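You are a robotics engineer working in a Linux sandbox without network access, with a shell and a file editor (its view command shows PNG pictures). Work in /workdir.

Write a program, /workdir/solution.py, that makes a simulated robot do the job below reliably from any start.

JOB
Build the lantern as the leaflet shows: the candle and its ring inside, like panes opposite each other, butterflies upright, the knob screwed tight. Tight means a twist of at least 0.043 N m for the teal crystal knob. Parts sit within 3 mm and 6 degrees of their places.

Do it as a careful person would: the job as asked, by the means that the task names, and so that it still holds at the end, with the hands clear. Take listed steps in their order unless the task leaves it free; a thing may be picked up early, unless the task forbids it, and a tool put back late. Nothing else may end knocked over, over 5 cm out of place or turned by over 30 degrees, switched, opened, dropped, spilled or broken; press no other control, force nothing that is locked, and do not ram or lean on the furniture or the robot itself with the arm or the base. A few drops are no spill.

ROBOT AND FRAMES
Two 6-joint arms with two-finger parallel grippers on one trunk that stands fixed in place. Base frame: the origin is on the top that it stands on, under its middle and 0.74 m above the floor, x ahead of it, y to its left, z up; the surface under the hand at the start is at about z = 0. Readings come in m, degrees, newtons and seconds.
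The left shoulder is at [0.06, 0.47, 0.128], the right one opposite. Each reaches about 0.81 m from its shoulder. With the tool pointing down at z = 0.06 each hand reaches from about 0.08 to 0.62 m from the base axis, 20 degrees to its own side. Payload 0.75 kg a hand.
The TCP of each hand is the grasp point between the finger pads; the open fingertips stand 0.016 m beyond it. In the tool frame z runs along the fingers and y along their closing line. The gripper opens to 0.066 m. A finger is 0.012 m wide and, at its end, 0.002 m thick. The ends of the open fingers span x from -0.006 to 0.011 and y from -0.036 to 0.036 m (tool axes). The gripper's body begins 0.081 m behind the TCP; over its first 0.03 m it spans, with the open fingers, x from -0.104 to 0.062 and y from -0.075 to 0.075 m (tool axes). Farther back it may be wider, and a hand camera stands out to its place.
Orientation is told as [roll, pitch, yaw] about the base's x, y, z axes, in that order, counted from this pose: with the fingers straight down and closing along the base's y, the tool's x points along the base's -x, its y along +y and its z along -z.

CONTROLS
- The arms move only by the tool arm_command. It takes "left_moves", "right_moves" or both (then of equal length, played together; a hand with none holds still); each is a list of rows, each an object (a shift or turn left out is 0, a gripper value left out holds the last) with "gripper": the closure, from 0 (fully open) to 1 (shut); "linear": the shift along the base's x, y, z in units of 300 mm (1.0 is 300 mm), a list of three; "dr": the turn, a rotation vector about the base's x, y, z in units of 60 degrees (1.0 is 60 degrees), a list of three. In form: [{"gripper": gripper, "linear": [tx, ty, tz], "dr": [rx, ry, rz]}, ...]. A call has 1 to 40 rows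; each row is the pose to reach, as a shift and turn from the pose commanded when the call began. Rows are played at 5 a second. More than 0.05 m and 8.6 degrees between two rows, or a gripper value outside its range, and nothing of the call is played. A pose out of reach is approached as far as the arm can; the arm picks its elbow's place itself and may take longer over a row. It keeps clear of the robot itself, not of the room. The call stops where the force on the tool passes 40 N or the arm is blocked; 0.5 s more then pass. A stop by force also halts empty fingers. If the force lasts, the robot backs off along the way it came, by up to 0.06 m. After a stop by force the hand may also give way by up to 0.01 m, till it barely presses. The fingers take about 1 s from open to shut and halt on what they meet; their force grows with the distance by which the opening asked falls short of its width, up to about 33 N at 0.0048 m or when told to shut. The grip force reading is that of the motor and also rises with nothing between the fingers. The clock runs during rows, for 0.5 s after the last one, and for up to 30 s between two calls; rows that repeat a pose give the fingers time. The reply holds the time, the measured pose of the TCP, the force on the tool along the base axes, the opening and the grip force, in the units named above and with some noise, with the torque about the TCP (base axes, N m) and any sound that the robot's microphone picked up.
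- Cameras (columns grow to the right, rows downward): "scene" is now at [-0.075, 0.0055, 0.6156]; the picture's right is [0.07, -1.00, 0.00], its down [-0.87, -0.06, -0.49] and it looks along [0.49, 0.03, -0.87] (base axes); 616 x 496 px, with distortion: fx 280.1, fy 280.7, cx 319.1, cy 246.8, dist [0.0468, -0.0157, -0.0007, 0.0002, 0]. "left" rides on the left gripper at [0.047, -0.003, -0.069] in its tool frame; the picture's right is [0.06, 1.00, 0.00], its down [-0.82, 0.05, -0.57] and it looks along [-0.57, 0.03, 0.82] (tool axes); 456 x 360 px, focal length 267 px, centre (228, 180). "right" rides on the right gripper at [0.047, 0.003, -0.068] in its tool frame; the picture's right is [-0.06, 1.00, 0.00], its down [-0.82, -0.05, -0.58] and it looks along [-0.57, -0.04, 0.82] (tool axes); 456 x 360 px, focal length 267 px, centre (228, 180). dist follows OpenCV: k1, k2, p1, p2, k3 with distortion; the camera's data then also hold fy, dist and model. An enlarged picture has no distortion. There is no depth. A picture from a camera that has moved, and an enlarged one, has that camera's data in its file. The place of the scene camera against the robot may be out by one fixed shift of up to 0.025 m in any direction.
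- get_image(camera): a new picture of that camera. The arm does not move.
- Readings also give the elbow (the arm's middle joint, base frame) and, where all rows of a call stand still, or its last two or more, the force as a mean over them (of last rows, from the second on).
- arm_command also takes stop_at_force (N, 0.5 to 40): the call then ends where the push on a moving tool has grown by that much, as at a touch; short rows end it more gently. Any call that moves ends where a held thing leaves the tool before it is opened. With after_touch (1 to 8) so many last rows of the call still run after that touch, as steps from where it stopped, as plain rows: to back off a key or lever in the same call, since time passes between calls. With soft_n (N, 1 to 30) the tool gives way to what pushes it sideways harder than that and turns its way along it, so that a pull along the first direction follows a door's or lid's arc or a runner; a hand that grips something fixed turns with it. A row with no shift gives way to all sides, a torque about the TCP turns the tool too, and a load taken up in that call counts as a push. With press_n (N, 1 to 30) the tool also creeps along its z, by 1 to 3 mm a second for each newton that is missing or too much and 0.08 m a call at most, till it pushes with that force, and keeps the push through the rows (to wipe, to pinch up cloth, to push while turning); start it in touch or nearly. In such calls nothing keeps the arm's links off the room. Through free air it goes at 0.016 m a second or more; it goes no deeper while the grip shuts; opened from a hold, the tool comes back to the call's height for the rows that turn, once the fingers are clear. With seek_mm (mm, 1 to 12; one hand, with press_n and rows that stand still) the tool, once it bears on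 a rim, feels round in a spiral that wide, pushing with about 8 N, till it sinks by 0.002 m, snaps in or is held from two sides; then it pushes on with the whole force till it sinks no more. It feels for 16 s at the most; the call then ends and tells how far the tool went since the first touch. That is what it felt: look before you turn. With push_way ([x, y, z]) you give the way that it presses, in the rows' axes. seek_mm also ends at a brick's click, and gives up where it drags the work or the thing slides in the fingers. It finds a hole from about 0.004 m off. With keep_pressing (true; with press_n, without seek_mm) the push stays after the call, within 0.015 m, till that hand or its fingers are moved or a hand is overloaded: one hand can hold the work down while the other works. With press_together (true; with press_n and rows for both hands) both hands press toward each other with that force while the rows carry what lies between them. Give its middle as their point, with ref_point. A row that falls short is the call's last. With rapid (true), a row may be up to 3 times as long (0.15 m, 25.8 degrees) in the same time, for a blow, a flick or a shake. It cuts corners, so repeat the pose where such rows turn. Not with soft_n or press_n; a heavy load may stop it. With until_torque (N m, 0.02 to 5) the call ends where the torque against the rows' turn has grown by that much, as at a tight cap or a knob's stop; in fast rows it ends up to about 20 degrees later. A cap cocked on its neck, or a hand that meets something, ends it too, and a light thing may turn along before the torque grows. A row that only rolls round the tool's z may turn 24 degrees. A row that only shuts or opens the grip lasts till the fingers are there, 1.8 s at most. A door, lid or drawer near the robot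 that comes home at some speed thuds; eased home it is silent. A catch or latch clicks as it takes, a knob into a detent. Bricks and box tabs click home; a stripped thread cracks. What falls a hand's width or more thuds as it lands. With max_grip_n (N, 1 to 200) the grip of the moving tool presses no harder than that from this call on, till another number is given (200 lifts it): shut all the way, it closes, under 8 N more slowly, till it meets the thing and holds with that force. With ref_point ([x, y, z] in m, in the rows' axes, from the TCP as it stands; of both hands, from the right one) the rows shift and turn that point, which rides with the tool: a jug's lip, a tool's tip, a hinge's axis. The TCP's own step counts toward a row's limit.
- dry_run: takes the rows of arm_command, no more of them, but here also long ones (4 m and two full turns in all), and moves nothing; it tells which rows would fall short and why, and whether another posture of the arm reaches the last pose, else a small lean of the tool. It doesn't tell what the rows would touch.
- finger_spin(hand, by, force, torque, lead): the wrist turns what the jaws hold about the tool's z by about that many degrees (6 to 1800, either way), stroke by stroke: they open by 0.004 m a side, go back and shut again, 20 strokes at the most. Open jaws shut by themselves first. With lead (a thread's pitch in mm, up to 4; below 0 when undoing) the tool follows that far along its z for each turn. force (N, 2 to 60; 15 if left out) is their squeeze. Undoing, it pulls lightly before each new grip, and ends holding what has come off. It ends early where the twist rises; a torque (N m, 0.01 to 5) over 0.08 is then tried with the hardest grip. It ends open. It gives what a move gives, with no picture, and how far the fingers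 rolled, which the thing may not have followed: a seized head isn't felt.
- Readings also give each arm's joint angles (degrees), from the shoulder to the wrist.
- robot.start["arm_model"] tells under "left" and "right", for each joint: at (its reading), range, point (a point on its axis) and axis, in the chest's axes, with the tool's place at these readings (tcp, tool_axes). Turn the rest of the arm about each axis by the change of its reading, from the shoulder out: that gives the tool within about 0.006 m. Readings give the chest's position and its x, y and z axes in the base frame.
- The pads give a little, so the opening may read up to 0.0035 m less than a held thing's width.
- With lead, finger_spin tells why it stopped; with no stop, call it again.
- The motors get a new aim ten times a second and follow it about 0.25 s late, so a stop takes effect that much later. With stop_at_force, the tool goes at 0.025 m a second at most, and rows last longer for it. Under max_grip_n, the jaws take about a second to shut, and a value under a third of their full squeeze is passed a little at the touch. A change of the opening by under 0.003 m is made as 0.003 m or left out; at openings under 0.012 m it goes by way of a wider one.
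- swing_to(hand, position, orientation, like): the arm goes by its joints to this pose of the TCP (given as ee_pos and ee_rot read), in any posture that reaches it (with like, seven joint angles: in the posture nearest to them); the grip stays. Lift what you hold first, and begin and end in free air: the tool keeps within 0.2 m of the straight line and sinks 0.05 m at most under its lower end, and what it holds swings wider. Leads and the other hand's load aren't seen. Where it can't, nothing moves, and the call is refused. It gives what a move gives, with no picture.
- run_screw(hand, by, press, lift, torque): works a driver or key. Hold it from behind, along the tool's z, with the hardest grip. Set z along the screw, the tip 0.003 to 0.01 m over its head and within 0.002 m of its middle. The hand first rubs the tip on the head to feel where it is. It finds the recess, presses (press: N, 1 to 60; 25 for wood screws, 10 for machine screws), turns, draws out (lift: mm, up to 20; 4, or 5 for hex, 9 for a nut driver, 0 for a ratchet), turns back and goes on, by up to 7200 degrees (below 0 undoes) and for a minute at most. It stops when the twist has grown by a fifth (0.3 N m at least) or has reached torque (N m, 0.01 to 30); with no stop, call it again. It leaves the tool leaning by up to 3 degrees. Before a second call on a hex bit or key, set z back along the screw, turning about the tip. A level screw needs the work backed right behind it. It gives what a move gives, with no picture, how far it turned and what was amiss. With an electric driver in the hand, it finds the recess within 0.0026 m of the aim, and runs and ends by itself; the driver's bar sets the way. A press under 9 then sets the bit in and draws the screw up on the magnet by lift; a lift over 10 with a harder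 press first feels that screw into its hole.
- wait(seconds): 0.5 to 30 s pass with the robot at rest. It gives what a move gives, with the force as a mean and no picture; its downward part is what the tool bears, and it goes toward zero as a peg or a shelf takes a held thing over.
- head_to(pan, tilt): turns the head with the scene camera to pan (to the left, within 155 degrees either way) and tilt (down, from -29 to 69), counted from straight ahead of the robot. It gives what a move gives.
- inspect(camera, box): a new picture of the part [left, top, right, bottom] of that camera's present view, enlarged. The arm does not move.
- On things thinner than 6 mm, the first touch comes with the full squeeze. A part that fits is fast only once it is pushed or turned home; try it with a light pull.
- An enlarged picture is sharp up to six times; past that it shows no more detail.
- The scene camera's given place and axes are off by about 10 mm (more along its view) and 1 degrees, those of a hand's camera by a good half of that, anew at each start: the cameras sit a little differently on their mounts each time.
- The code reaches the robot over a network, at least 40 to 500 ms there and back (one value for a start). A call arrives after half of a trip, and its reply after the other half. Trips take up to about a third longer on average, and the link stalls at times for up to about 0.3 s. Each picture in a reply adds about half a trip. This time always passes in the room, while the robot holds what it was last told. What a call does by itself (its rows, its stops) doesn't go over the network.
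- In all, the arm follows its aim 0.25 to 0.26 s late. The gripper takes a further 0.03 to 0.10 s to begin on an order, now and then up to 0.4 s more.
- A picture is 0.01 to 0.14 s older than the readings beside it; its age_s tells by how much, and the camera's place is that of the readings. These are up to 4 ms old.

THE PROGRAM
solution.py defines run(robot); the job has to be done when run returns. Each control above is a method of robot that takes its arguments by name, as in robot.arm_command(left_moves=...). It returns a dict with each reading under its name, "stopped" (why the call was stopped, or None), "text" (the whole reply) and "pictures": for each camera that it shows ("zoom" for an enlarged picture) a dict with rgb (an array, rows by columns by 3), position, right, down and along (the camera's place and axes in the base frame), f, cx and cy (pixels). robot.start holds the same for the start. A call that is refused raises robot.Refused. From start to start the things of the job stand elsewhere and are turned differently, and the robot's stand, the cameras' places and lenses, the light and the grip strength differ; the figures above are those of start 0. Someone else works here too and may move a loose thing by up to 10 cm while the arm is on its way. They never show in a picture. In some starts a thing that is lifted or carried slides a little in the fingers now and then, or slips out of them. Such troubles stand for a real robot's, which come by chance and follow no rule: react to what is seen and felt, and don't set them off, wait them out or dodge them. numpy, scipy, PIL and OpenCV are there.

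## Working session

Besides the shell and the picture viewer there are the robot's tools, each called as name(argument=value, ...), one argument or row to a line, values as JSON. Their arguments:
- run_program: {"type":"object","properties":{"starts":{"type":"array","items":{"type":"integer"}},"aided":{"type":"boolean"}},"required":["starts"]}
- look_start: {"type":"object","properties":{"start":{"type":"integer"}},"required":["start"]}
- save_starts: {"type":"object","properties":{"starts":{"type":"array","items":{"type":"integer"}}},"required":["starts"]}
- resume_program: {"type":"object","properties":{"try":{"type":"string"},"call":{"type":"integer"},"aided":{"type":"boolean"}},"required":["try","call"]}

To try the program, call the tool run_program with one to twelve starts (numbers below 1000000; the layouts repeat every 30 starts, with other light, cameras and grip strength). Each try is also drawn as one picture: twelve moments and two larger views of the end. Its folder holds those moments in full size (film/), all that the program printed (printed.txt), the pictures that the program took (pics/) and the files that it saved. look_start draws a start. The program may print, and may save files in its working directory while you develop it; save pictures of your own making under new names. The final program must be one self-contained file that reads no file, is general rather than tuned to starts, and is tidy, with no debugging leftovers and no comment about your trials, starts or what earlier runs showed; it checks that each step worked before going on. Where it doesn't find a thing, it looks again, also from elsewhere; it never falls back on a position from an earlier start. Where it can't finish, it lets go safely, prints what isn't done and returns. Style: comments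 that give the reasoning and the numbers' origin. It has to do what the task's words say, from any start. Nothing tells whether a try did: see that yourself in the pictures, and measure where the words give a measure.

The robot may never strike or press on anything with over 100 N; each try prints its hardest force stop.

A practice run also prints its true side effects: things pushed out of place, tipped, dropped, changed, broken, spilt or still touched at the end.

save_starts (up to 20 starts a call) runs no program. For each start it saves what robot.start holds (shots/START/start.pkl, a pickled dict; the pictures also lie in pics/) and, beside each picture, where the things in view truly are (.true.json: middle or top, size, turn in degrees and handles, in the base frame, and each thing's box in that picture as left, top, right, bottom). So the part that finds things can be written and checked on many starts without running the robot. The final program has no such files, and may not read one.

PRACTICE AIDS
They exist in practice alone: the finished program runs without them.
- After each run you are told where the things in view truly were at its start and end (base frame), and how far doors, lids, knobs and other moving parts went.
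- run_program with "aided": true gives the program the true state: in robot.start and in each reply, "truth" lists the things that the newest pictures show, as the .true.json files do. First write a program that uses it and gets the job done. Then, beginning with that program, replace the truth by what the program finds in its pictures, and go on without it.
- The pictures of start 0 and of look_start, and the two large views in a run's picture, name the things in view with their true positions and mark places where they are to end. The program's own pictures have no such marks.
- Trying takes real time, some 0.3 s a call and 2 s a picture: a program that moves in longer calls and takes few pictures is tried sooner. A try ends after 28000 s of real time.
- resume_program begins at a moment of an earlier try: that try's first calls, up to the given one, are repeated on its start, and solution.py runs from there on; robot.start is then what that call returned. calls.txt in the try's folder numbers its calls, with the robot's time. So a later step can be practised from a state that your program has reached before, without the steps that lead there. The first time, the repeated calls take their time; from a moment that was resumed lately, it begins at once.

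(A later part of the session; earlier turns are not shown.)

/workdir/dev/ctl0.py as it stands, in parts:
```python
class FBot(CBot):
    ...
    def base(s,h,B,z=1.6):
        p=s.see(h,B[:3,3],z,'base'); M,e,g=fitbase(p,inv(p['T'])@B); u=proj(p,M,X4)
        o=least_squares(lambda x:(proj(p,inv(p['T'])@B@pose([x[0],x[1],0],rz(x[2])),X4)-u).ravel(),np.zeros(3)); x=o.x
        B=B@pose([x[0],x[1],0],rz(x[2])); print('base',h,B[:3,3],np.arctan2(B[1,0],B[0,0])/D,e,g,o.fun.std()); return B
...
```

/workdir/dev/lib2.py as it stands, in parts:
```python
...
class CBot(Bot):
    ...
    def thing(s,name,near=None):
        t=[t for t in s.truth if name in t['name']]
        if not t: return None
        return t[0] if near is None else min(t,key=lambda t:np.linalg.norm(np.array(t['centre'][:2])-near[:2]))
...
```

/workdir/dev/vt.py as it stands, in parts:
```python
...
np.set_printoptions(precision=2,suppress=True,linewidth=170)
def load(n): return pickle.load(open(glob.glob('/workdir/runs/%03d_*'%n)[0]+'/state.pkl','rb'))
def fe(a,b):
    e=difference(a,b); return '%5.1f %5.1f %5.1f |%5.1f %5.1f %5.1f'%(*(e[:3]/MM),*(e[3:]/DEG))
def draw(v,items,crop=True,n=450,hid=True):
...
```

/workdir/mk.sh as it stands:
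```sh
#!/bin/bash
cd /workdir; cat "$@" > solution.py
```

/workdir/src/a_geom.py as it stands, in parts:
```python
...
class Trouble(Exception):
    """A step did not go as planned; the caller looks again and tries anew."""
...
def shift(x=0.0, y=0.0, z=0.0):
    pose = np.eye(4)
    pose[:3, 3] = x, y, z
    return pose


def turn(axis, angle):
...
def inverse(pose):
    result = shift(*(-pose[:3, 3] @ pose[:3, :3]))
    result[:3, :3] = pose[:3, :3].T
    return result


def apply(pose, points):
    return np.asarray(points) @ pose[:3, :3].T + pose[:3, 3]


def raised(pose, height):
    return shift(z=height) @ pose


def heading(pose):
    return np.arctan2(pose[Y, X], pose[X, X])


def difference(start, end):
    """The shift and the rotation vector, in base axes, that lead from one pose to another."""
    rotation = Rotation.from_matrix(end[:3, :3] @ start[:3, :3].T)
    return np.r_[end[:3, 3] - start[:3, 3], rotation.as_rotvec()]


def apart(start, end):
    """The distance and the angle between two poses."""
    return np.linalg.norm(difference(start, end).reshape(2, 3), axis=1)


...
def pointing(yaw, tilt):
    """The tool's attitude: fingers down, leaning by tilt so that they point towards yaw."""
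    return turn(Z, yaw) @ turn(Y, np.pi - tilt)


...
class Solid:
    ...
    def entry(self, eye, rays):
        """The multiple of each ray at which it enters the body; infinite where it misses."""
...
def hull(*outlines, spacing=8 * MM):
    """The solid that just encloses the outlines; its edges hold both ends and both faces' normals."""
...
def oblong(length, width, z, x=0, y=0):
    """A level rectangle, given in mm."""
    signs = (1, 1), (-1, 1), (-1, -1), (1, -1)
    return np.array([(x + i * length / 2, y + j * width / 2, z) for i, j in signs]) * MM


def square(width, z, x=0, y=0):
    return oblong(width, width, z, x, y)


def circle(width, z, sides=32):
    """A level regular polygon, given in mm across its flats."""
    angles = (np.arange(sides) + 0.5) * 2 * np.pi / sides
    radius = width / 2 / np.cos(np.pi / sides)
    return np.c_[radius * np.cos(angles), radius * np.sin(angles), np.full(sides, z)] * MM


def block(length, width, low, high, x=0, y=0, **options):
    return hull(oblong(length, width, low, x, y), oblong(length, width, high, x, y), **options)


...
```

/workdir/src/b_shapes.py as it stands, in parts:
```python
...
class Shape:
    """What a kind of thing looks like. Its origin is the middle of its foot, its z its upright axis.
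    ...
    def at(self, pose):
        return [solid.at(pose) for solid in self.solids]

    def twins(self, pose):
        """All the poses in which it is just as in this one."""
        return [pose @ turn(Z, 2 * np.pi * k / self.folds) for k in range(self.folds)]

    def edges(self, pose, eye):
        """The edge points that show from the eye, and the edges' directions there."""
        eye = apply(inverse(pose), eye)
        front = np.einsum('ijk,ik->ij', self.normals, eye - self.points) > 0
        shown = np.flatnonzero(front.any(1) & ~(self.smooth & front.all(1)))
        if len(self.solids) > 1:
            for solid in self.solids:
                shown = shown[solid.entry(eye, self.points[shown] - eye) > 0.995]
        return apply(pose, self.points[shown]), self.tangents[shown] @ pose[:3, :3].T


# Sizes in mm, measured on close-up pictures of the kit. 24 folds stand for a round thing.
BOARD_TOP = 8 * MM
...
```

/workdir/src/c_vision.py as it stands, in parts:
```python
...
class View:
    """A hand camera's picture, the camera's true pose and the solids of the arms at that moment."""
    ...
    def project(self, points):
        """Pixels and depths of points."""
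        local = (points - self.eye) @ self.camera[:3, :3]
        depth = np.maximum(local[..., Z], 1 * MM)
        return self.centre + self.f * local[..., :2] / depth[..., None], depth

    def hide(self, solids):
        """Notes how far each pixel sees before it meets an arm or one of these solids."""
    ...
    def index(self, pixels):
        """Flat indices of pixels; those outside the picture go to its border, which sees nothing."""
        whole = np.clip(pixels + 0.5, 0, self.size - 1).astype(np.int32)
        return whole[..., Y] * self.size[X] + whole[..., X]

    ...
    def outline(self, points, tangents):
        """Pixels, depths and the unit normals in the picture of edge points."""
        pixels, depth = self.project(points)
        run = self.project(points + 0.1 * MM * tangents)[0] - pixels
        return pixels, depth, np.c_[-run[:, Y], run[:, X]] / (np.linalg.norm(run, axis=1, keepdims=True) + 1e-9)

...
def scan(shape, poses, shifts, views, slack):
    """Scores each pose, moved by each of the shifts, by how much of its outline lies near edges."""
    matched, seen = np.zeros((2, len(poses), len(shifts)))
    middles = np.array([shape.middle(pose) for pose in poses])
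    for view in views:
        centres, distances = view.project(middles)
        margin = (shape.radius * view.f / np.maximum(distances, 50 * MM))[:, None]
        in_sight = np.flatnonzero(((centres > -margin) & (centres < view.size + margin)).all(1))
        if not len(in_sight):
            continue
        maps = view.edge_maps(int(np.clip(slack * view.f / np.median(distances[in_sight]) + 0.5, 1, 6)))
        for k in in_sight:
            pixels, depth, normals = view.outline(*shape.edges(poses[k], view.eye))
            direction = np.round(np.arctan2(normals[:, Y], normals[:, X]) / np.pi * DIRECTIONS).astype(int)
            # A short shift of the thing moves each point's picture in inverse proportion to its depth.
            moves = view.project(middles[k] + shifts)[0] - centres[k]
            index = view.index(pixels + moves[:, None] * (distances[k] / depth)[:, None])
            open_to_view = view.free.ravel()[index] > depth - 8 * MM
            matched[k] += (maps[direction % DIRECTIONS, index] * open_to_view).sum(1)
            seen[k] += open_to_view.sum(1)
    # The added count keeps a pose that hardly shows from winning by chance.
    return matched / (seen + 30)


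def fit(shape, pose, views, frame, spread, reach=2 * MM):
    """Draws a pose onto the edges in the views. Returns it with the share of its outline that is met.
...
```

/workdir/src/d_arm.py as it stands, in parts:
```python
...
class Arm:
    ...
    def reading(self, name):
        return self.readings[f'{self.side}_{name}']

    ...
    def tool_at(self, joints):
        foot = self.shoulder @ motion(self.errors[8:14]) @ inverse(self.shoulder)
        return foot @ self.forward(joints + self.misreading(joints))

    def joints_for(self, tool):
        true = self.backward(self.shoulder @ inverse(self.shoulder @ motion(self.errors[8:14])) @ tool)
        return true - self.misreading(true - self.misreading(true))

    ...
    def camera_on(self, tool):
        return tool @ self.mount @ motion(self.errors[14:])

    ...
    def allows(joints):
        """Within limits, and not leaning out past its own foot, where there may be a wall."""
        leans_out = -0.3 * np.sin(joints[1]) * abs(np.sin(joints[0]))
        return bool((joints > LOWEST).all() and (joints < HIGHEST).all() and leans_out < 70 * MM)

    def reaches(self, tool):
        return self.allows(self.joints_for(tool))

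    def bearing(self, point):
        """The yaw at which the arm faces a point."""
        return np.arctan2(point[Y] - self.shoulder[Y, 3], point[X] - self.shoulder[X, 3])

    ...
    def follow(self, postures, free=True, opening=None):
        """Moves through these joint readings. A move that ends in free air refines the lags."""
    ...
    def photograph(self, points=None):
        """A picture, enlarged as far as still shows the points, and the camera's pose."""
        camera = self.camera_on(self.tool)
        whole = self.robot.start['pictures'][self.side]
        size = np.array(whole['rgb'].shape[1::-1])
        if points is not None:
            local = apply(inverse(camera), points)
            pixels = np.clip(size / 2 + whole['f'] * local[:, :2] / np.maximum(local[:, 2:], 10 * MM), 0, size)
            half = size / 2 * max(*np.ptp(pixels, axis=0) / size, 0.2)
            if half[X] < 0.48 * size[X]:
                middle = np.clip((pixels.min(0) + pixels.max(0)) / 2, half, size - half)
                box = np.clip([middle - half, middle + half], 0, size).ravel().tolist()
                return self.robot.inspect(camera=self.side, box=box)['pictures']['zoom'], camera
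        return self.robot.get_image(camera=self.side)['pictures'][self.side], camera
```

View /workdir/view/m1.png

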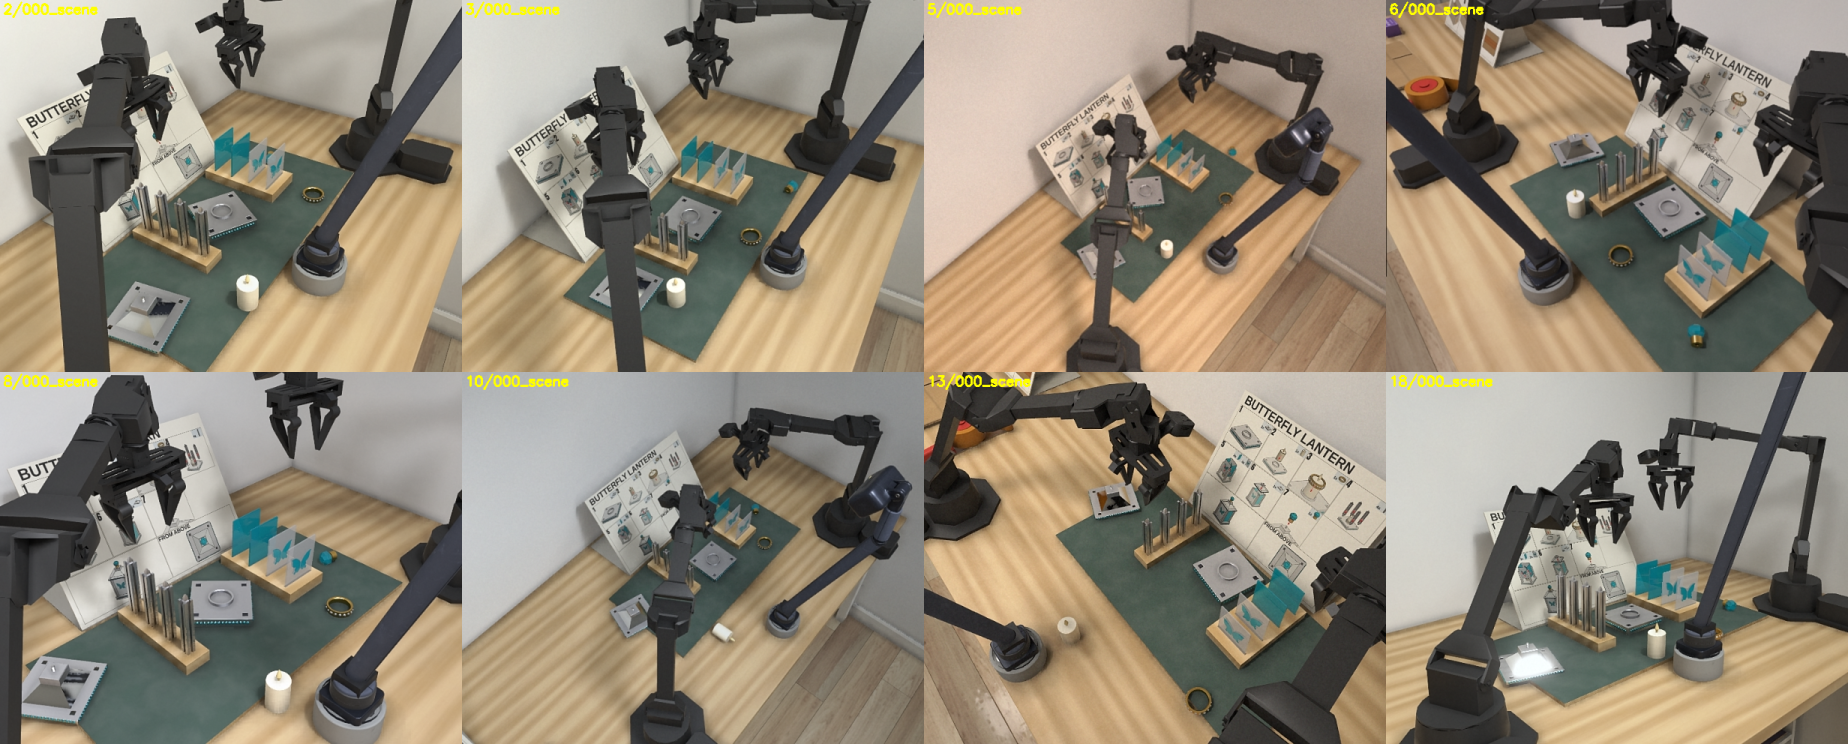

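```bash
cd /workdir && python - <<'E'
s=open('src/b_shapes.py').read()
a=s.index("# Sizes in mm")
s=s[:a]+'''def lying(shape, axis_height, axis=Y):
    """The pose of a shape on its side, with its middle over the origin."""
    return shift(z=axis_height * MM) @ turn(axis, np.pi / 2) @ shift(z=-shape.height / 2)


# Sizes in mm, measured on close-up pictures of the kit. 24 folds stand for a round thing.
CORNERS = [(x, y) for x in (44, -44) for y in (44, -44)]
SLOTS = -72, -24, 24, 72
BASE = Shape('base', [block(114, 114, 0, 20), rod(48, 20, 26)],
             [square(10.5, 20, x, y) for x, y in CORNERS] + [circle(42, 26)], seen_above=19.5 * MM)
CANDLE = Shape('candle', [rod(38, 0, 52), hull(circle(3, 52, 4), circle(6, 61, 4), circle(1, 73, 4))], folds=24)
RING = Shape('ring', [rod(48, 0, 12)], [circle(40, 12)], seen_above=11.5 * MM, folds=24)
POST = Shape('post', [block(9.3, 9.3, 0, 13), block(16, 16, 13, 120),
                      hull(square(6.3, 120), square(6.3, 124), square(2, 129.5))])
PANE = Shape('pane', [block(78, 3, 0, 104)], folds=2)
ROOF = Shape('roof', [block(114, 114, 0, 6), hull(square(75, 6), square(32, 25)), block(32, 32, 25, 39.5),
                      rod(5.5, 39.5, 50, sides=4)], [square(7.6, 6, x, y) for x, y in CORNERS], seen_above=5.5 * MM)
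KNOB = Shape('knob', [rod(20, 0, 12), hull(circle(14, 12, 8), circle(27, 18.5, 8), circle(27, 28.5, 8),
                                           circle(14, 34, 8))], folds=8)
POST_RACK = Shape('post rack', [block(190, 50, 0, 22)], [square(10.5, 22, x) for x in SLOTS],
                  seen_above=21.5 * MM, folds=2)
PANE_RACK = Shape('pane rack', [block(190, 100, 0, 24)], [oblong(4, 80, 24, x) for x in SLOTS],
                  seen_above=23.5 * MM, folds=2, spacing=6 * MM)
BOARD = Shape('board', [block(320, 640, 0, 8, spacing=20 * MM)], seen_above=7.5 * MM, folds=2, spacing=10 * MM)

# The ways in which a thing can rest on a level top, other than upright.
ON_ITS_SIDE = {CANDLE: lying(CANDLE, 19), POST: lying(POST, 8), KNOB: lying(KNOB, 13.5), PANE: lying(PANE, 1.5, X)}
'''
s=s.replace("self.points[shown] - eye) > 0.995]","self.points[shown] - eye) > 0.995]")
open('src/b_shapes.py','w').write(s)
s=open('src/c_vision.py').read()
s=s.replace('''            pixels, depth, normals = view.outline(*shape.edges(poses[k], view.eye))
''','''            points, tangents = shape.edges(poses[k], view.eye)
            few = slice(None, None, len(points) // 70 + 1)
            pixels, depth, normals = view.outline(points[few], tangents[few])
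''').replace("(seen + 30)","(seen + 20)")
open('src/c_vision.py','w').write(s)
E
cat > src/e_bench.py <<'E'


# ------------------------------------------------------------------------------------ the bench

TABLE = block(1000, 1400, -50, 0, x=250, spacing=1.0)
MAST = hull(oblong(110, 110, 0), oblong(110, 110, 90), oblong(200, 110, 700, x=-70), spacing=20 * MM)
# Until things are found, all below the posts' tips (147 mm) and an uncalibrated arm's error is taken as full.
UNKNOWN = block(1000, 1400, -50, 175, x=250, spacing=1.0)
# The leaflet leans back by 30 degrees, from just behind the board's far edge. In the board's axes.
LEAFLET = hull(oblong(200, 600, 0, x=262, y=20), oblong(50, 600, 275, x=337, y=20), spacing=20 * MM)
NEAREST_BOARD = shift(0.21)  # a board can lie no nearer than against the mast
TRAVEL_GAP = 15 * MM  # covers how far an arm strays from its path on the move
ABOVE_FINGERS = 14 * DEG  # things are looked at this far above the picture's middle, clear of the fingers


class Thing:
    """Something on the bench. `on` is the rack or base that it is fitted to and moves with."""

    def __init__(self, shape, pose=None, on=None, name=None):
        self.shape, self.pose, self.on, self.name = shape, pose, on, name or shape.name

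    @property
    def middle(self):
        return self.shape.middle(self.pose)


def around(shape, pose, margin):
    """Points that enclose a thing with a margin."""
    points = np.vstack([solid.points[::3] for solid in shape.at(pose)])
    return np.vstack([points + margin * way for way in np.r_[np.eye(3), -np.eye(3)]])


class Bench:
    """Keeps track of where things are, and moves the arms about without touching them."""

    def __init__(self, robot):
        readings = dict(robot.start)
        self.arms = [Arm(robot, side, readings) for side in ('left', 'right')]
        self.board, self.base = Thing(BOARD), Thing(BASE)
        self.things = [self.board, self.base]
        self.surveyed = False
        self.chance = np.random.default_rng(0)

    def other(self, arm):
        return self.arms[arm is self.arms[0]]

    def place(self, thing, pose):
        """Notes a new pose, for the thing and all that is fitted to it."""
        for rider in self.things:
            if rider.on is thing:
                self.place(rider, pose @ inverse(thing.pose) @ rider.pose)
        thing.pose = pose

    def solids(self, but=()):
        """The solids of the things at rest."""
        but = [*but, *(arm.load for arm in self.arms)]
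        return [MAST] + [solid for thing in self.things if thing.pose is not None and thing not in but
                         for solid in thing.shape.at(thing.pose)]

    def obstacles(self, but=()):
        leaflet = LEAFLET.at(NEAREST_BOARD if self.board.pose is None else self.board.pose)
        return self.solids(but) + [leaflet, TABLE if self.surveyed else UNKNOWN]

    # ---- travel

    def route(self, arm, goal, obstacles, opening):
        """Postures that lead to the goal joints with room to spare, by the shortest free detour."""
        def room(joints):
            return gap(arm.solids(joints, opening, loaded=True), obstacles, TRAVEL_GAP)

        def leg(first, last):
            # At the arm's full reach, 4 degrees of waist or shoulder are one row's 48 mm.
            count = int(max(np.abs(last - first) / DEG / (4, 4, 6, 8, 8, 8))) + 1
            return list(np.linspace(first, last, count + 1)[1:])

        def free(first, last):
            key = first.tobytes() + last.tobytes()
            if key not in known:
                # Only near its two ends may the way be as tight as it is there.
                known[key] = all(arm.allows(joints) or not arm.allows(start) for joints in leg(first, last)) and all(
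                    room(joints) >= min(TRAVEL_GAP, *(tight + 50 * MM * np.abs(joints - end)[:3].max()
                                                      for end, tight in ends)) for joints in leg(first, last))
            return known[key]

        def near(joints):
            tool = arm.tool_at(joints)
            options = [arm.joints_for(raised(tool, rise * MM) @ shift(z=-back * MM))
                       for rise, back in ((30, 0), (70, 0), (130, 0), (0, 50), (50, 50), (110, 70))]
            options += [joints + np.array([0, -back, fold, 0, 0, 0]) * DEG for back, fold in ((15, 0), (30, 15))]
            return [joints] + [option for option in options if arm.allows(option)]

        start, known = arm.joints, {}
        ends = [(joints, room(joints) - 2 * MM) for joints in (start, goal)]
        middles = [arm.joints_for(arm.rest)] + list((start + goal) / 2 + self.chance.normal(
            (0, -15, -5, 0, 0, 0), (15, 10, 15, 15, 20, 30), (8, 6)) * DEG)
        detours = [[]] + [[middle] for middle in middles if arm.allows(middle)]
        ways = [[start, first, *detour, last, goal]
                for first, detour, last in itertools.product(near(start), detours, near(goal))]
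        ways.sort(key=lambda way: np.linalg.norm(np.diff(way, axis=0) * (2, 2, 1.5, 1, 1, 0.5), axis=1).sum())
        for way in ways:
            legs = [(first, last) for first, last in zip(way, way[1:]) if first is not last]
            if all(free(*ends_of_leg) for ends_of_leg in legs):
                return [joints for ends_of_leg in legs for joints in leg(*ends_of_leg)]
        return None

    def travel(self, arm, tool, opening=None):
        """Takes the hand to a pose through free air, first sending the other arm off if need be."""
        other = self.other(arm)
        widest = max(opening or 0, arm.reading('opening'))
        postures = self.route(arm, arm.joints_for(tool), self.obstacles() + other.solids(loaded=True), widest)
        if postures is not None and gap(arm.solids(postures[-1], widest, loaded=True),
                                        other.solids(loaded=True)) > 8 * MM:
            arm.follow(postures, opening=opening)
        elif tool is not arm.rest and not self.resting(other):
            self.travel(other, other.rest)
            self.travel(arm, tool, opening)
        else:
            raise Trouble(f'there is no free way for the {arm.side} arm')

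    @staticmethod
    def resting(arm):
        return apart(arm.tool, arm.rest)[0] < 40 * MM

    def make_room(self, arm, needed):
        """Sends the other arm to rest if it is close to the solids that this one will need."""
        other = self.other(arm)
        if gap(needed, other.solids(loaded=True)) < 25 * MM and not self.resting(other):
            self.travel(other, other.rest)

    # ---- looking

    def viewpoints(self, arm, target, distances, tilts):
        """Tool poses within reach from which the camera sees a point, with the lines of sight."""
        for yaw, tilt, distance in itertools.product(range(-160, 161, 20), tilts, distances):
            attitude = pointing(arm.bearing(target) + yaw * DEG, tilt * DEG)
            camera = arm.camera_on(attitude)
            sight = camera[:3, :3] @ (0, -np.sin(ABOVE_FINGERS), np.cos(ABOVE_FINGERS))
            tool = shift(*(target - distance * sight - camera[:3, 3])) @ attitude
            if arm.reaches(tool):
                yield tool, sight, distance

    def go_and_look(self, arms, target, distances, dislike, keep_off=()):
        """Takes one of the arms to the free viewpoint least disliked, counting the way there too."""
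        options = []
        for arm in arms:
            joints = arm.joints
            for tool, sight, distance in self.viewpoints(arm, target, distances, range(-35, 56, 15)):
                way = np.abs(arm.joints_for(tool) - joints).max()
                options.append((dislike(sight, distance) + 0.15 * way, arm, tool))
        obstacles = self.obstacles() + list(keep_off)
        for _, arm, tool in sorted(options, key=lambda option: option[0]):
            if gap(arm.solids(arm.joints_for(tool), FULLY_OPEN), obstacles) > 20 * MM:
                self.travel(arm, tool, FULLY_OPEN)
                return arm
        raise Trouble('there is no free place to look from')

    def view(self, arm, points=None):
        return View(*arm.photograph(points), [solid for each in self.arms for solid in each.solids()])

    def look_down(self, target, distance, points=None, unlike=()):
        """A view from above with an empty hand; from another side than the views `unlike`."""
        def dislike(sight, away):
            alike = [sight @ (target - view.eye) / np.linalg.norm(target - view.eye) for view in unlike]
            hidden = any(solid.entry(target - away * sight, sight[None])[0] < away - 30 * MM for solid in solids)
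            return (np.arccos(-sight[Z]) + 4 * abs(away - distance) + hidden
                    + sum(3 * max(0.6 - np.arccos(min(cosine, 1)), 0) for cosine in alike))

        solids = self.solids()
        arm = self.go_and_look([arm for arm in self.arms if not arm.load], target,
                               distance * np.array([0.85, 1, 1.25, 1.6]), dislike)
        sight_line = hull(target + grid(40 * MM, 40 * MM), [arm.camera_on(arm.tool)[:3, 3]], spacing=20 * MM)
        self.make_room(arm, [sight_line])
        return self.view(arm, points)
E
cat > src/f_find.py <<'E'


# ------------------------------------------------------------------------- calibrating, finding

# Spreads for fit(), in level axes about a thing's middle.
ANYHOW = np.r_[[4 * MM] * 3, 4 * DEG, 4 * DEG, 8 * DEG]
LEVEL = np.r_[4 * MM, 4 * MM, 0.4 * MM, 0.2 * DEG, 0.2 * DEG, 8 * DEG]
SEEN = 0.55  # things in plain view meet 0.7 to 0.9 of their outline, chance fits under 0.45
# Points whose views cover the part of the bench that the hands can reach, the middle first.
LOOKOUTS = [(0.30, -0.02), (0.42, -0.02), (0.16, -0.02), (0.08, -0.22), (0.24, -0.27), (0.40, -0.27),
            (0.40, 0.22), (0.24, 0.22), (0.06, 0.16)]
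TILE = 44 * MM  # within this a thing's picture keeps its form, so that scan() need only shift it


def peaks(scores, poses, shifts, count):
    """The best-scoring poses of a scan, without their close neighbours."""
    best = []
    for k in np.argsort(-scores.max(1))[:20 * count]:
        pose = shift(*shifts[scores[k].argmax()]) @ poses[k]
        if len(best) < count and all((apart(pose, earlier) > (8 * MM, 25 * DEG)).any() for earlier in best):
            best.append(pose)
    return best


def nearest_twin(shape, pose, reference):
    return min(shape.twins(pose), key=lambda twin: apart(twin, reference)[1])


class Finder(Bench):
    """Finds things with the hand cameras."""

    def __init__(self, robot):
        super().__init__(robot)
        self.sightings = []  # one list for each place that the base has been in

    # ---- calibration

    def spot_base(self, view, near, reach):
        """The base's pose as a camera sees it whose own pose is still off by centimetres, or None."""
        view.hide([])
        poses = [shift(*(near + tile)) @ shift(z=lift * MM) @ turn(Z, yaw * DEG)
                 for tile in grid(reach, TILE) for lift in (-16, 0, 16, 32) for yaw in range(0, 90, 6)]
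        shifts = grid(TILE / 2, 4 * MM)
        fits = []
        for pose in peaks(scan(BASE, poses, shifts, [view], 3 * MM), poses, shifts, 8):
            for width in (5 * MM, 2 * MM):
                pose, share = fit(BASE, pose, [view], shift(*BASE.middle(pose)), 3 * ANYHOW, width)
            fits.append((share, pose))
        share, pose = max(fits, key=lambda pair: pair[0])
        return pose if share > 0.68 else None  # the roof, as wide but without a cup, gets up to 0.6

    def sight_base(self, arm, count):
        """Pictures of the base from postures as unlike each other as possible."""
        obstacles, target = self.obstacles(), self.base.middle
        postures = np.array([arm.joints_for(tool) for tool, _, _ in
                             self.viewpoints(arm, target, (0.2, 0.25, 0.3, 0.35), range(-50, 21, 10))])
        postures = postures[[gap(arm.solids(joints, FULLY_OPEN), obstacles) > 20 * MM for joints in postures]]
        chosen = [self.chance.integers(len(postures))]
        while len(chosen) < count:
            unlike = np.linalg.norm((postures[:, None] - postures[chosen]) * (3, 3, 3, 2, 2, 1), axis=2)
            chosen.append(unlike.min(1).argmax())
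        if not self.resting(self.other(arm)):
            self.travel(self.other(arm), self.other(arm).rest)
        sightings = []
        for joints in sorted(postures[chosen], key=lambda joints: joints[5]):
            self.travel(arm, arm.tool_at(joints), FULLY_OPEN)
            view = self.view(arm, around(BASE, self.base.pose, (10 if self.sightings else 35) * MM))
            pose = self.spot_base(view, target * (1, 1, 0), 0 if self.sightings else TILE)
            if pose is not None:
                corners = apply(nearest_twin(BASE, pose, self.base.pose), square(114, 20))
                sightings.append((arm, arm.joints, view, view.project(corners)[0]))
        return sightings

    def adjust(self, sightings):
        """Fits both arms' errors and the base's places to all sightings; returns each one's miss in pixels."""
        def misses(values):
            for arm, errors in zip(self.arms, values[:unknowns].reshape(2, -1)):
                arm.errors = errors * ERROR_SPREAD
            result = []
            for (x, y, yaw), group in zip(values[unknowns:].reshape(-1, 3), sightings):
                self.base.pose = shift(x, y, BOARD.height) @ turn(Z, yaw)
                for arm, joints, view, pixels in group[1]:
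                    local = apply(inverse(arm.camera_on(arm.tool_at(joints))) @ self.base.pose, square(114, 20))
                    result.append(view.centre + view.f * local[:, :2] / local[:, 2:] - pixels)
            return np.array(result).reshape(-1, 8)

        unknowns = 2 * len(ERROR_SPREAD)
        values = np.concatenate([arm.errors / ERROR_SPREAD for arm in self.arms]
                                + [(*pose[:2, 3], heading(pose)) for pose, _ in sightings])
        trust = 1
        for tolerated in (8, 3, 1, 1):
            # A corner is good to 0.4 pixels. Sightings that stay far off are given less and less weight.
            values = least_squares(lambda v: np.r_[(misses(v) * trust).ravel() / 0.4, v[:unknowns]], values,
                                   x_scale='jac', max_nfev=4).x
            miss = np.sqrt((misses(values) ** 2).mean(1))
            trust = 1 / (1 + (miss[:, None] / tolerated) ** 2)
        return miss

    def calibrate(self, count):
        """Adds that many sightings of the base by each arm, where it stands now, to the calibration."""
        before = [arm.errors for arm in self.arms]
        group = [sighting for arm in self.arms for sighting in self.sight_base(arm, count)]
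        if all(sum(sighting[0] is arm for sighting in group) > count / 2 for arm in self.arms):
            miss = self.adjust(self.sightings + [(self.base.pose, group)])[-len(group):]
            if (miss < 1).sum() >= 1.4 * count:
                self.sightings.append((self.base.pose, group))
                return
        for arm, errors in zip(self.arms, before):
            arm.errors = errors
        raise Trouble('the sightings of the base do not agree')

    def find_base_roughly(self):
        for x, y in LOOKOUTS:
            target = np.array([x, y, 0])
            self.base.pose = self.spot_base(self.look_down(target, 0.33), target, 4 * TILE)
            if self.base.pose is not None:
                return
        raise Trouble('the base is nowhere to be seen')

    # ---- finding

    def top_under(self, point, but):
        """The height of the table, board, rack or base at a point."""
        tops = [thing.shape.solids[0].at(thing.pose) for thing in self.things
                if thing.shape in (BOARD, BASE, POST_RACK, PANE_RACK) and thing.pose is not None and thing is not but]
        return max([0] + [top.high[Z] for top in tops
                          if top.distance(np.array([[point[X], point[Y], top.high[Z] - 4 * MM]]))[0] < 0])

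    def resting_poses(self, thing, spots):
        """Poses in which a loose thing could rest at these spots, turned in steps of 7 mm at its rim."""
        shape = thing.shape
        attitudes = [] if shape in (POST, PANE) else [(np.eye(4), 2 * np.pi / shape.folds)]
        attitudes += [(ON_ITS_SIDE[shape], 2 * np.pi)] if shape in ON_ITS_SIDE else []
        turned = [turn(Z, yaw) @ attitude for attitude, span in attitudes
                  for yaw in np.linspace(0, span, int(span * shape.radius / (7 * MM)) + 1, endpoint=False)]
        return [shift(spot[X], spot[Y], top) @ pose for spot in spots
                for top in {round(self.top_under(spot + corner, thing), 3) for corner in grid(TILE / 2, TILE / 2)}
                for pose in turned]

    def refine(self, thing, pose, views):
        """Fits a thing at rest: level on the top under it, unless it clearly leans, as over an edge."""
        shape = thing.shape
        level = fit(shape, pose, views, shift(*shape.middle(pose)), LEVEL, 3 * MM)
        leaning = fit(shape, level[0], views, shift(*shape.middle(pose)), ANYHOW, 3 * MM)
        return leaning if leaning[1] > level[1] + 0.06 else level

    def pick_out(self, thing, views, spots):
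        """Looks for a loose thing around these spots of the views. Returns its pose or None."""
        others = self.solids(but=[thing, self.board] + [rider for rider in self.things if rider.on is thing])
        for view in views:
            view.hide(others)
        poses, shifts = self.resting_poses(thing, spots), grid(TILE / 2, 3.7 * MM)
        fits = [self.refine(thing, pose, views)
                for pose in peaks(scan(thing.shape, poses, shifts, views, 2.5 * MM), poses, shifts, 12)]
        for pose, share in sorted(fits, key=lambda pair: -pair[1]):
            if share > SEEN and (thing is self.board or gap(thing.shape.at(pose), others) > -4 * MM):
                return pose
        return None
E
cat > dev/dbg.py <<'E'

# ======================= development overlay (not part of the final program) =======================
import pickle, time, glob, sys, traceback
np.set_printoptions(precision=2, suppress=True, linewidth=170)
def fe(a,b):
    e=difference(a,b); return '%5.1f %5.1f %5.1f |%5.1f %5.1f %5.1f'%(*(e[:3]/MM),*(e[3:]/DEG))
LOG=open('log.txt','w'); T0=time.time()
def log(*a): print('%4d %5.0f %4.0f'%(PX.n,PX.t,time.time()-T0),*a,file=LOG,flush=True)
class Proxy:
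    def __init__(s,robot):
        s.r=robot; s.start=robot.start; s.Refused=robot.Refused; s.n=0; s.t=0; s.truth=robot.start.get('truth'); s.calls=[]
    def __getattr__(s,name):
        if name.startswith('__'): raise AttributeError(name)
        def f(**k):
            s.n+=1; r=getattr(s.r,name)(**k); s.t=r.get('time_s',s.t); s.truth=r.get('truth')
            s.calls.append((s.n,name,k,{a:b for a,b in r.items() if a not in('pictures','text')}))
            odd=[l for l in r['text'].split('\n') if l and not l.startswith(('left','right','time','chest','head','hardest','stops'))] if name not in ('get_image','inspect') else []
            if odd: log('TEXT',odd)
            return r
        return f
VIEWS=[]
_view=Bench.view
def view(self,arm,points=None):
    v=_view(self,arm,points); v.id=len(VIEWS)
    VIEWS.append(dict(png=cv2.imencode('.png',v.rgb)[1],f=v.f,cx=v.centre[0]+.5,cy=v.centre[1]+.5,T=v.camera,side=arm.side,n=PX.n,truth=PX.truth,
        q=[a.joints for a in self.arms],open=[a.reading('opening') for a in self.arms],err=[a.errors for a in self.arms],mount=[a.mount for a in self.arms],
        things=[(t.name,t.shape.name,t.pose) for t in self.things],load=[(self.things.index(a.load),a.in_hand) if a.load else None for a in self.arms],
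        tag='/'.join(f.name for f in traceback.extract_stack()[-4:-1])))
    return v
Bench.view=view
def save(): pickle.dump(dict(views=VIEWS,calls=PX.calls),open('state.pkl','wb'))
E
cat > exp/s1.py <<'E'
def run(robot):
  global PX
  PX=Proxy(robot); b=Finder(PX)
  try:
    for a in b.arms: a.start()
    b.find_base_roughly(); log('base',b.base.middle)
    _a=b.adjust
    def adj(s): m=_a(s); log('miss',m); return m
    b.adjust=adj
    b.calibrate(7); log('cal',b.base.middle*1e3,heading(b.base.pose)/DEG)
    for a in b.arms: log(a.errors/ERROR_SPREAD); log(a.learnt_lag/DEG)
    for x,y in LOOKOUTS: b.look_down(np.array([x,y,0]),0.33)
    log('done')
  finally: save()
E
./mk.sh src/[a-f]_*.py dev/dbg.py exp/s1.py
```

```text
(no output)
```

run_program(
  starts=[0],
  aided=true,
)

```text
start 0: the program ran to its end; ended at 118 s after 58 calls; force stops 0; side effects: none; picture: runs/027_start0/film.png
truly, at the start (base frame, m): lantern base middle [0.418, -0.017, 0.021], turned 2.0 degrees; cream votive candle middle [0.205, 0.137, 0.045], turned -117.0 degrees; gold candle ring middle [0.165, -0.215, 0.014], turned 45.0 degrees; lantern post middle [0.301, 0.09, 0.082], turned -90.0 degrees; butterfly pane middle [0.299, -0.19, 0.066], turned -90.0 degrees; lantern post middle [0.349, 0.09, 0.082], turned -90.0 degrees; teal pane middle [0.395, -0.19, 0.066], turned -90.0 degrees; lantern post middle [0.397, 0.09, 0.082], turned -90.0 degrees; butterfly pane middle [0.347, -0.19, 0.066], turned -90.0 degrees; lantern post middle [0.445, 0.09, 0.082], turned -90.0 degrees; teal pane middle [0.443, -0.19, 0.066], turned -90.0 degrees; lantern roof middle [0.365, 0.233, 0.033], turned -126.0 degrees; teal crystal knob middle [0.338,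 -0.324, 0.022], turned -18.0 degrees; post rack middle [0.373, 0.09, 0.019], turned -90.0 degrees; pane rack middle [0.373, -0.19, 0.02], turned -90.0 degrees; green project board middle [0.323, -0.035, 0.004], turned -90.0 degrees
truly, at the end (base frame, m): lantern base middle [0.418, -0.017, 0.021], turned 2.0 degrees; cream votive candle middle [0.205, 0.137, 0.045], turned -117.0 degrees; gold candle ring middle [0.165, -0.215, 0.014], turned 45.0 degrees; lantern post middle [0.301, 0.09, 0.082], turned -90.0 degrees; butterfly pane middle [0.299, -0.19, 0.066], turned -90.0 degrees; lantern post middle [0.349, 0.09, 0.082], turned -90.0 degrees; teal pane middle [0.395, -0.19, 0.066], turned -90.0 degrees; lantern post middle [0.397, 0.09, 0.082], turned -90.0 degrees; butterfly pane middle [0.347, -0.19, 0.066], turned -90.0 degrees; lantern post middle [0.445, 0.09, 0.082], turned -90.0 degrees; teal pane middle [0.443, -0.19, 0.066], turned -90.0 degrees; lantern roof middle [0.365, 0.233, 0.033], turned -126.0 degrees; teal crystal knob middle [0.338, -0.324, 0.022], turned -18.0 degrees; pane rack middle [0.373, -0.19, 0.02], turned -90.0 degrees; leaflet middle [0.594, -0.025, 0.133], turned -90.0 degrees; green project board middle [0.323, -0.035, 0.004], turned -90.0 degrees
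```

```bash
cd /workdir; cat runs/027*/log.txt
```

```text
   5     8    7 base [ 0.42 -0.    0.02]
  39    87   59 miss [0.9  0.24 0.95 0.33 0.31 0.28 0.39 0.33 0.27 0.26 0.68 0.53 0.33 0.37]
  39    87   59 cal [411.33 -17.87  21.  ] 2.445056286193806
  39    87   59 [-0.3   0.25  0.89  0.4   0.27  1.23 -0.07 -0.88 -0.04  0.01 -0.31 -0.46 -0.96 -0.14  0.41  0.37  0.01 -0.12 -0.86 -0.14]
  39    87   59 [[-0.32  0.01  0.18 -0.2  -0.3  -0.19]
 [ 0.11 -0.01  0.87  0.12  0.27  0.16]]
  39    87   59 [ 0.15 -0.41  0.29 -0.45  1.13  1.39  0.29 -0.31  0.04 -0.01 -0.2  -0.11 -0.01  0.07  0.73  0.57 -1.6  -0.03 -0.4   0.2 ]
  39    87   59 [[-0.11  0.1  -0.03 -0.12 -0.29 -0.34]
 [ 0.07  0.    0.97  0.11  0.29  0.14]]
  58   118   79 done
```

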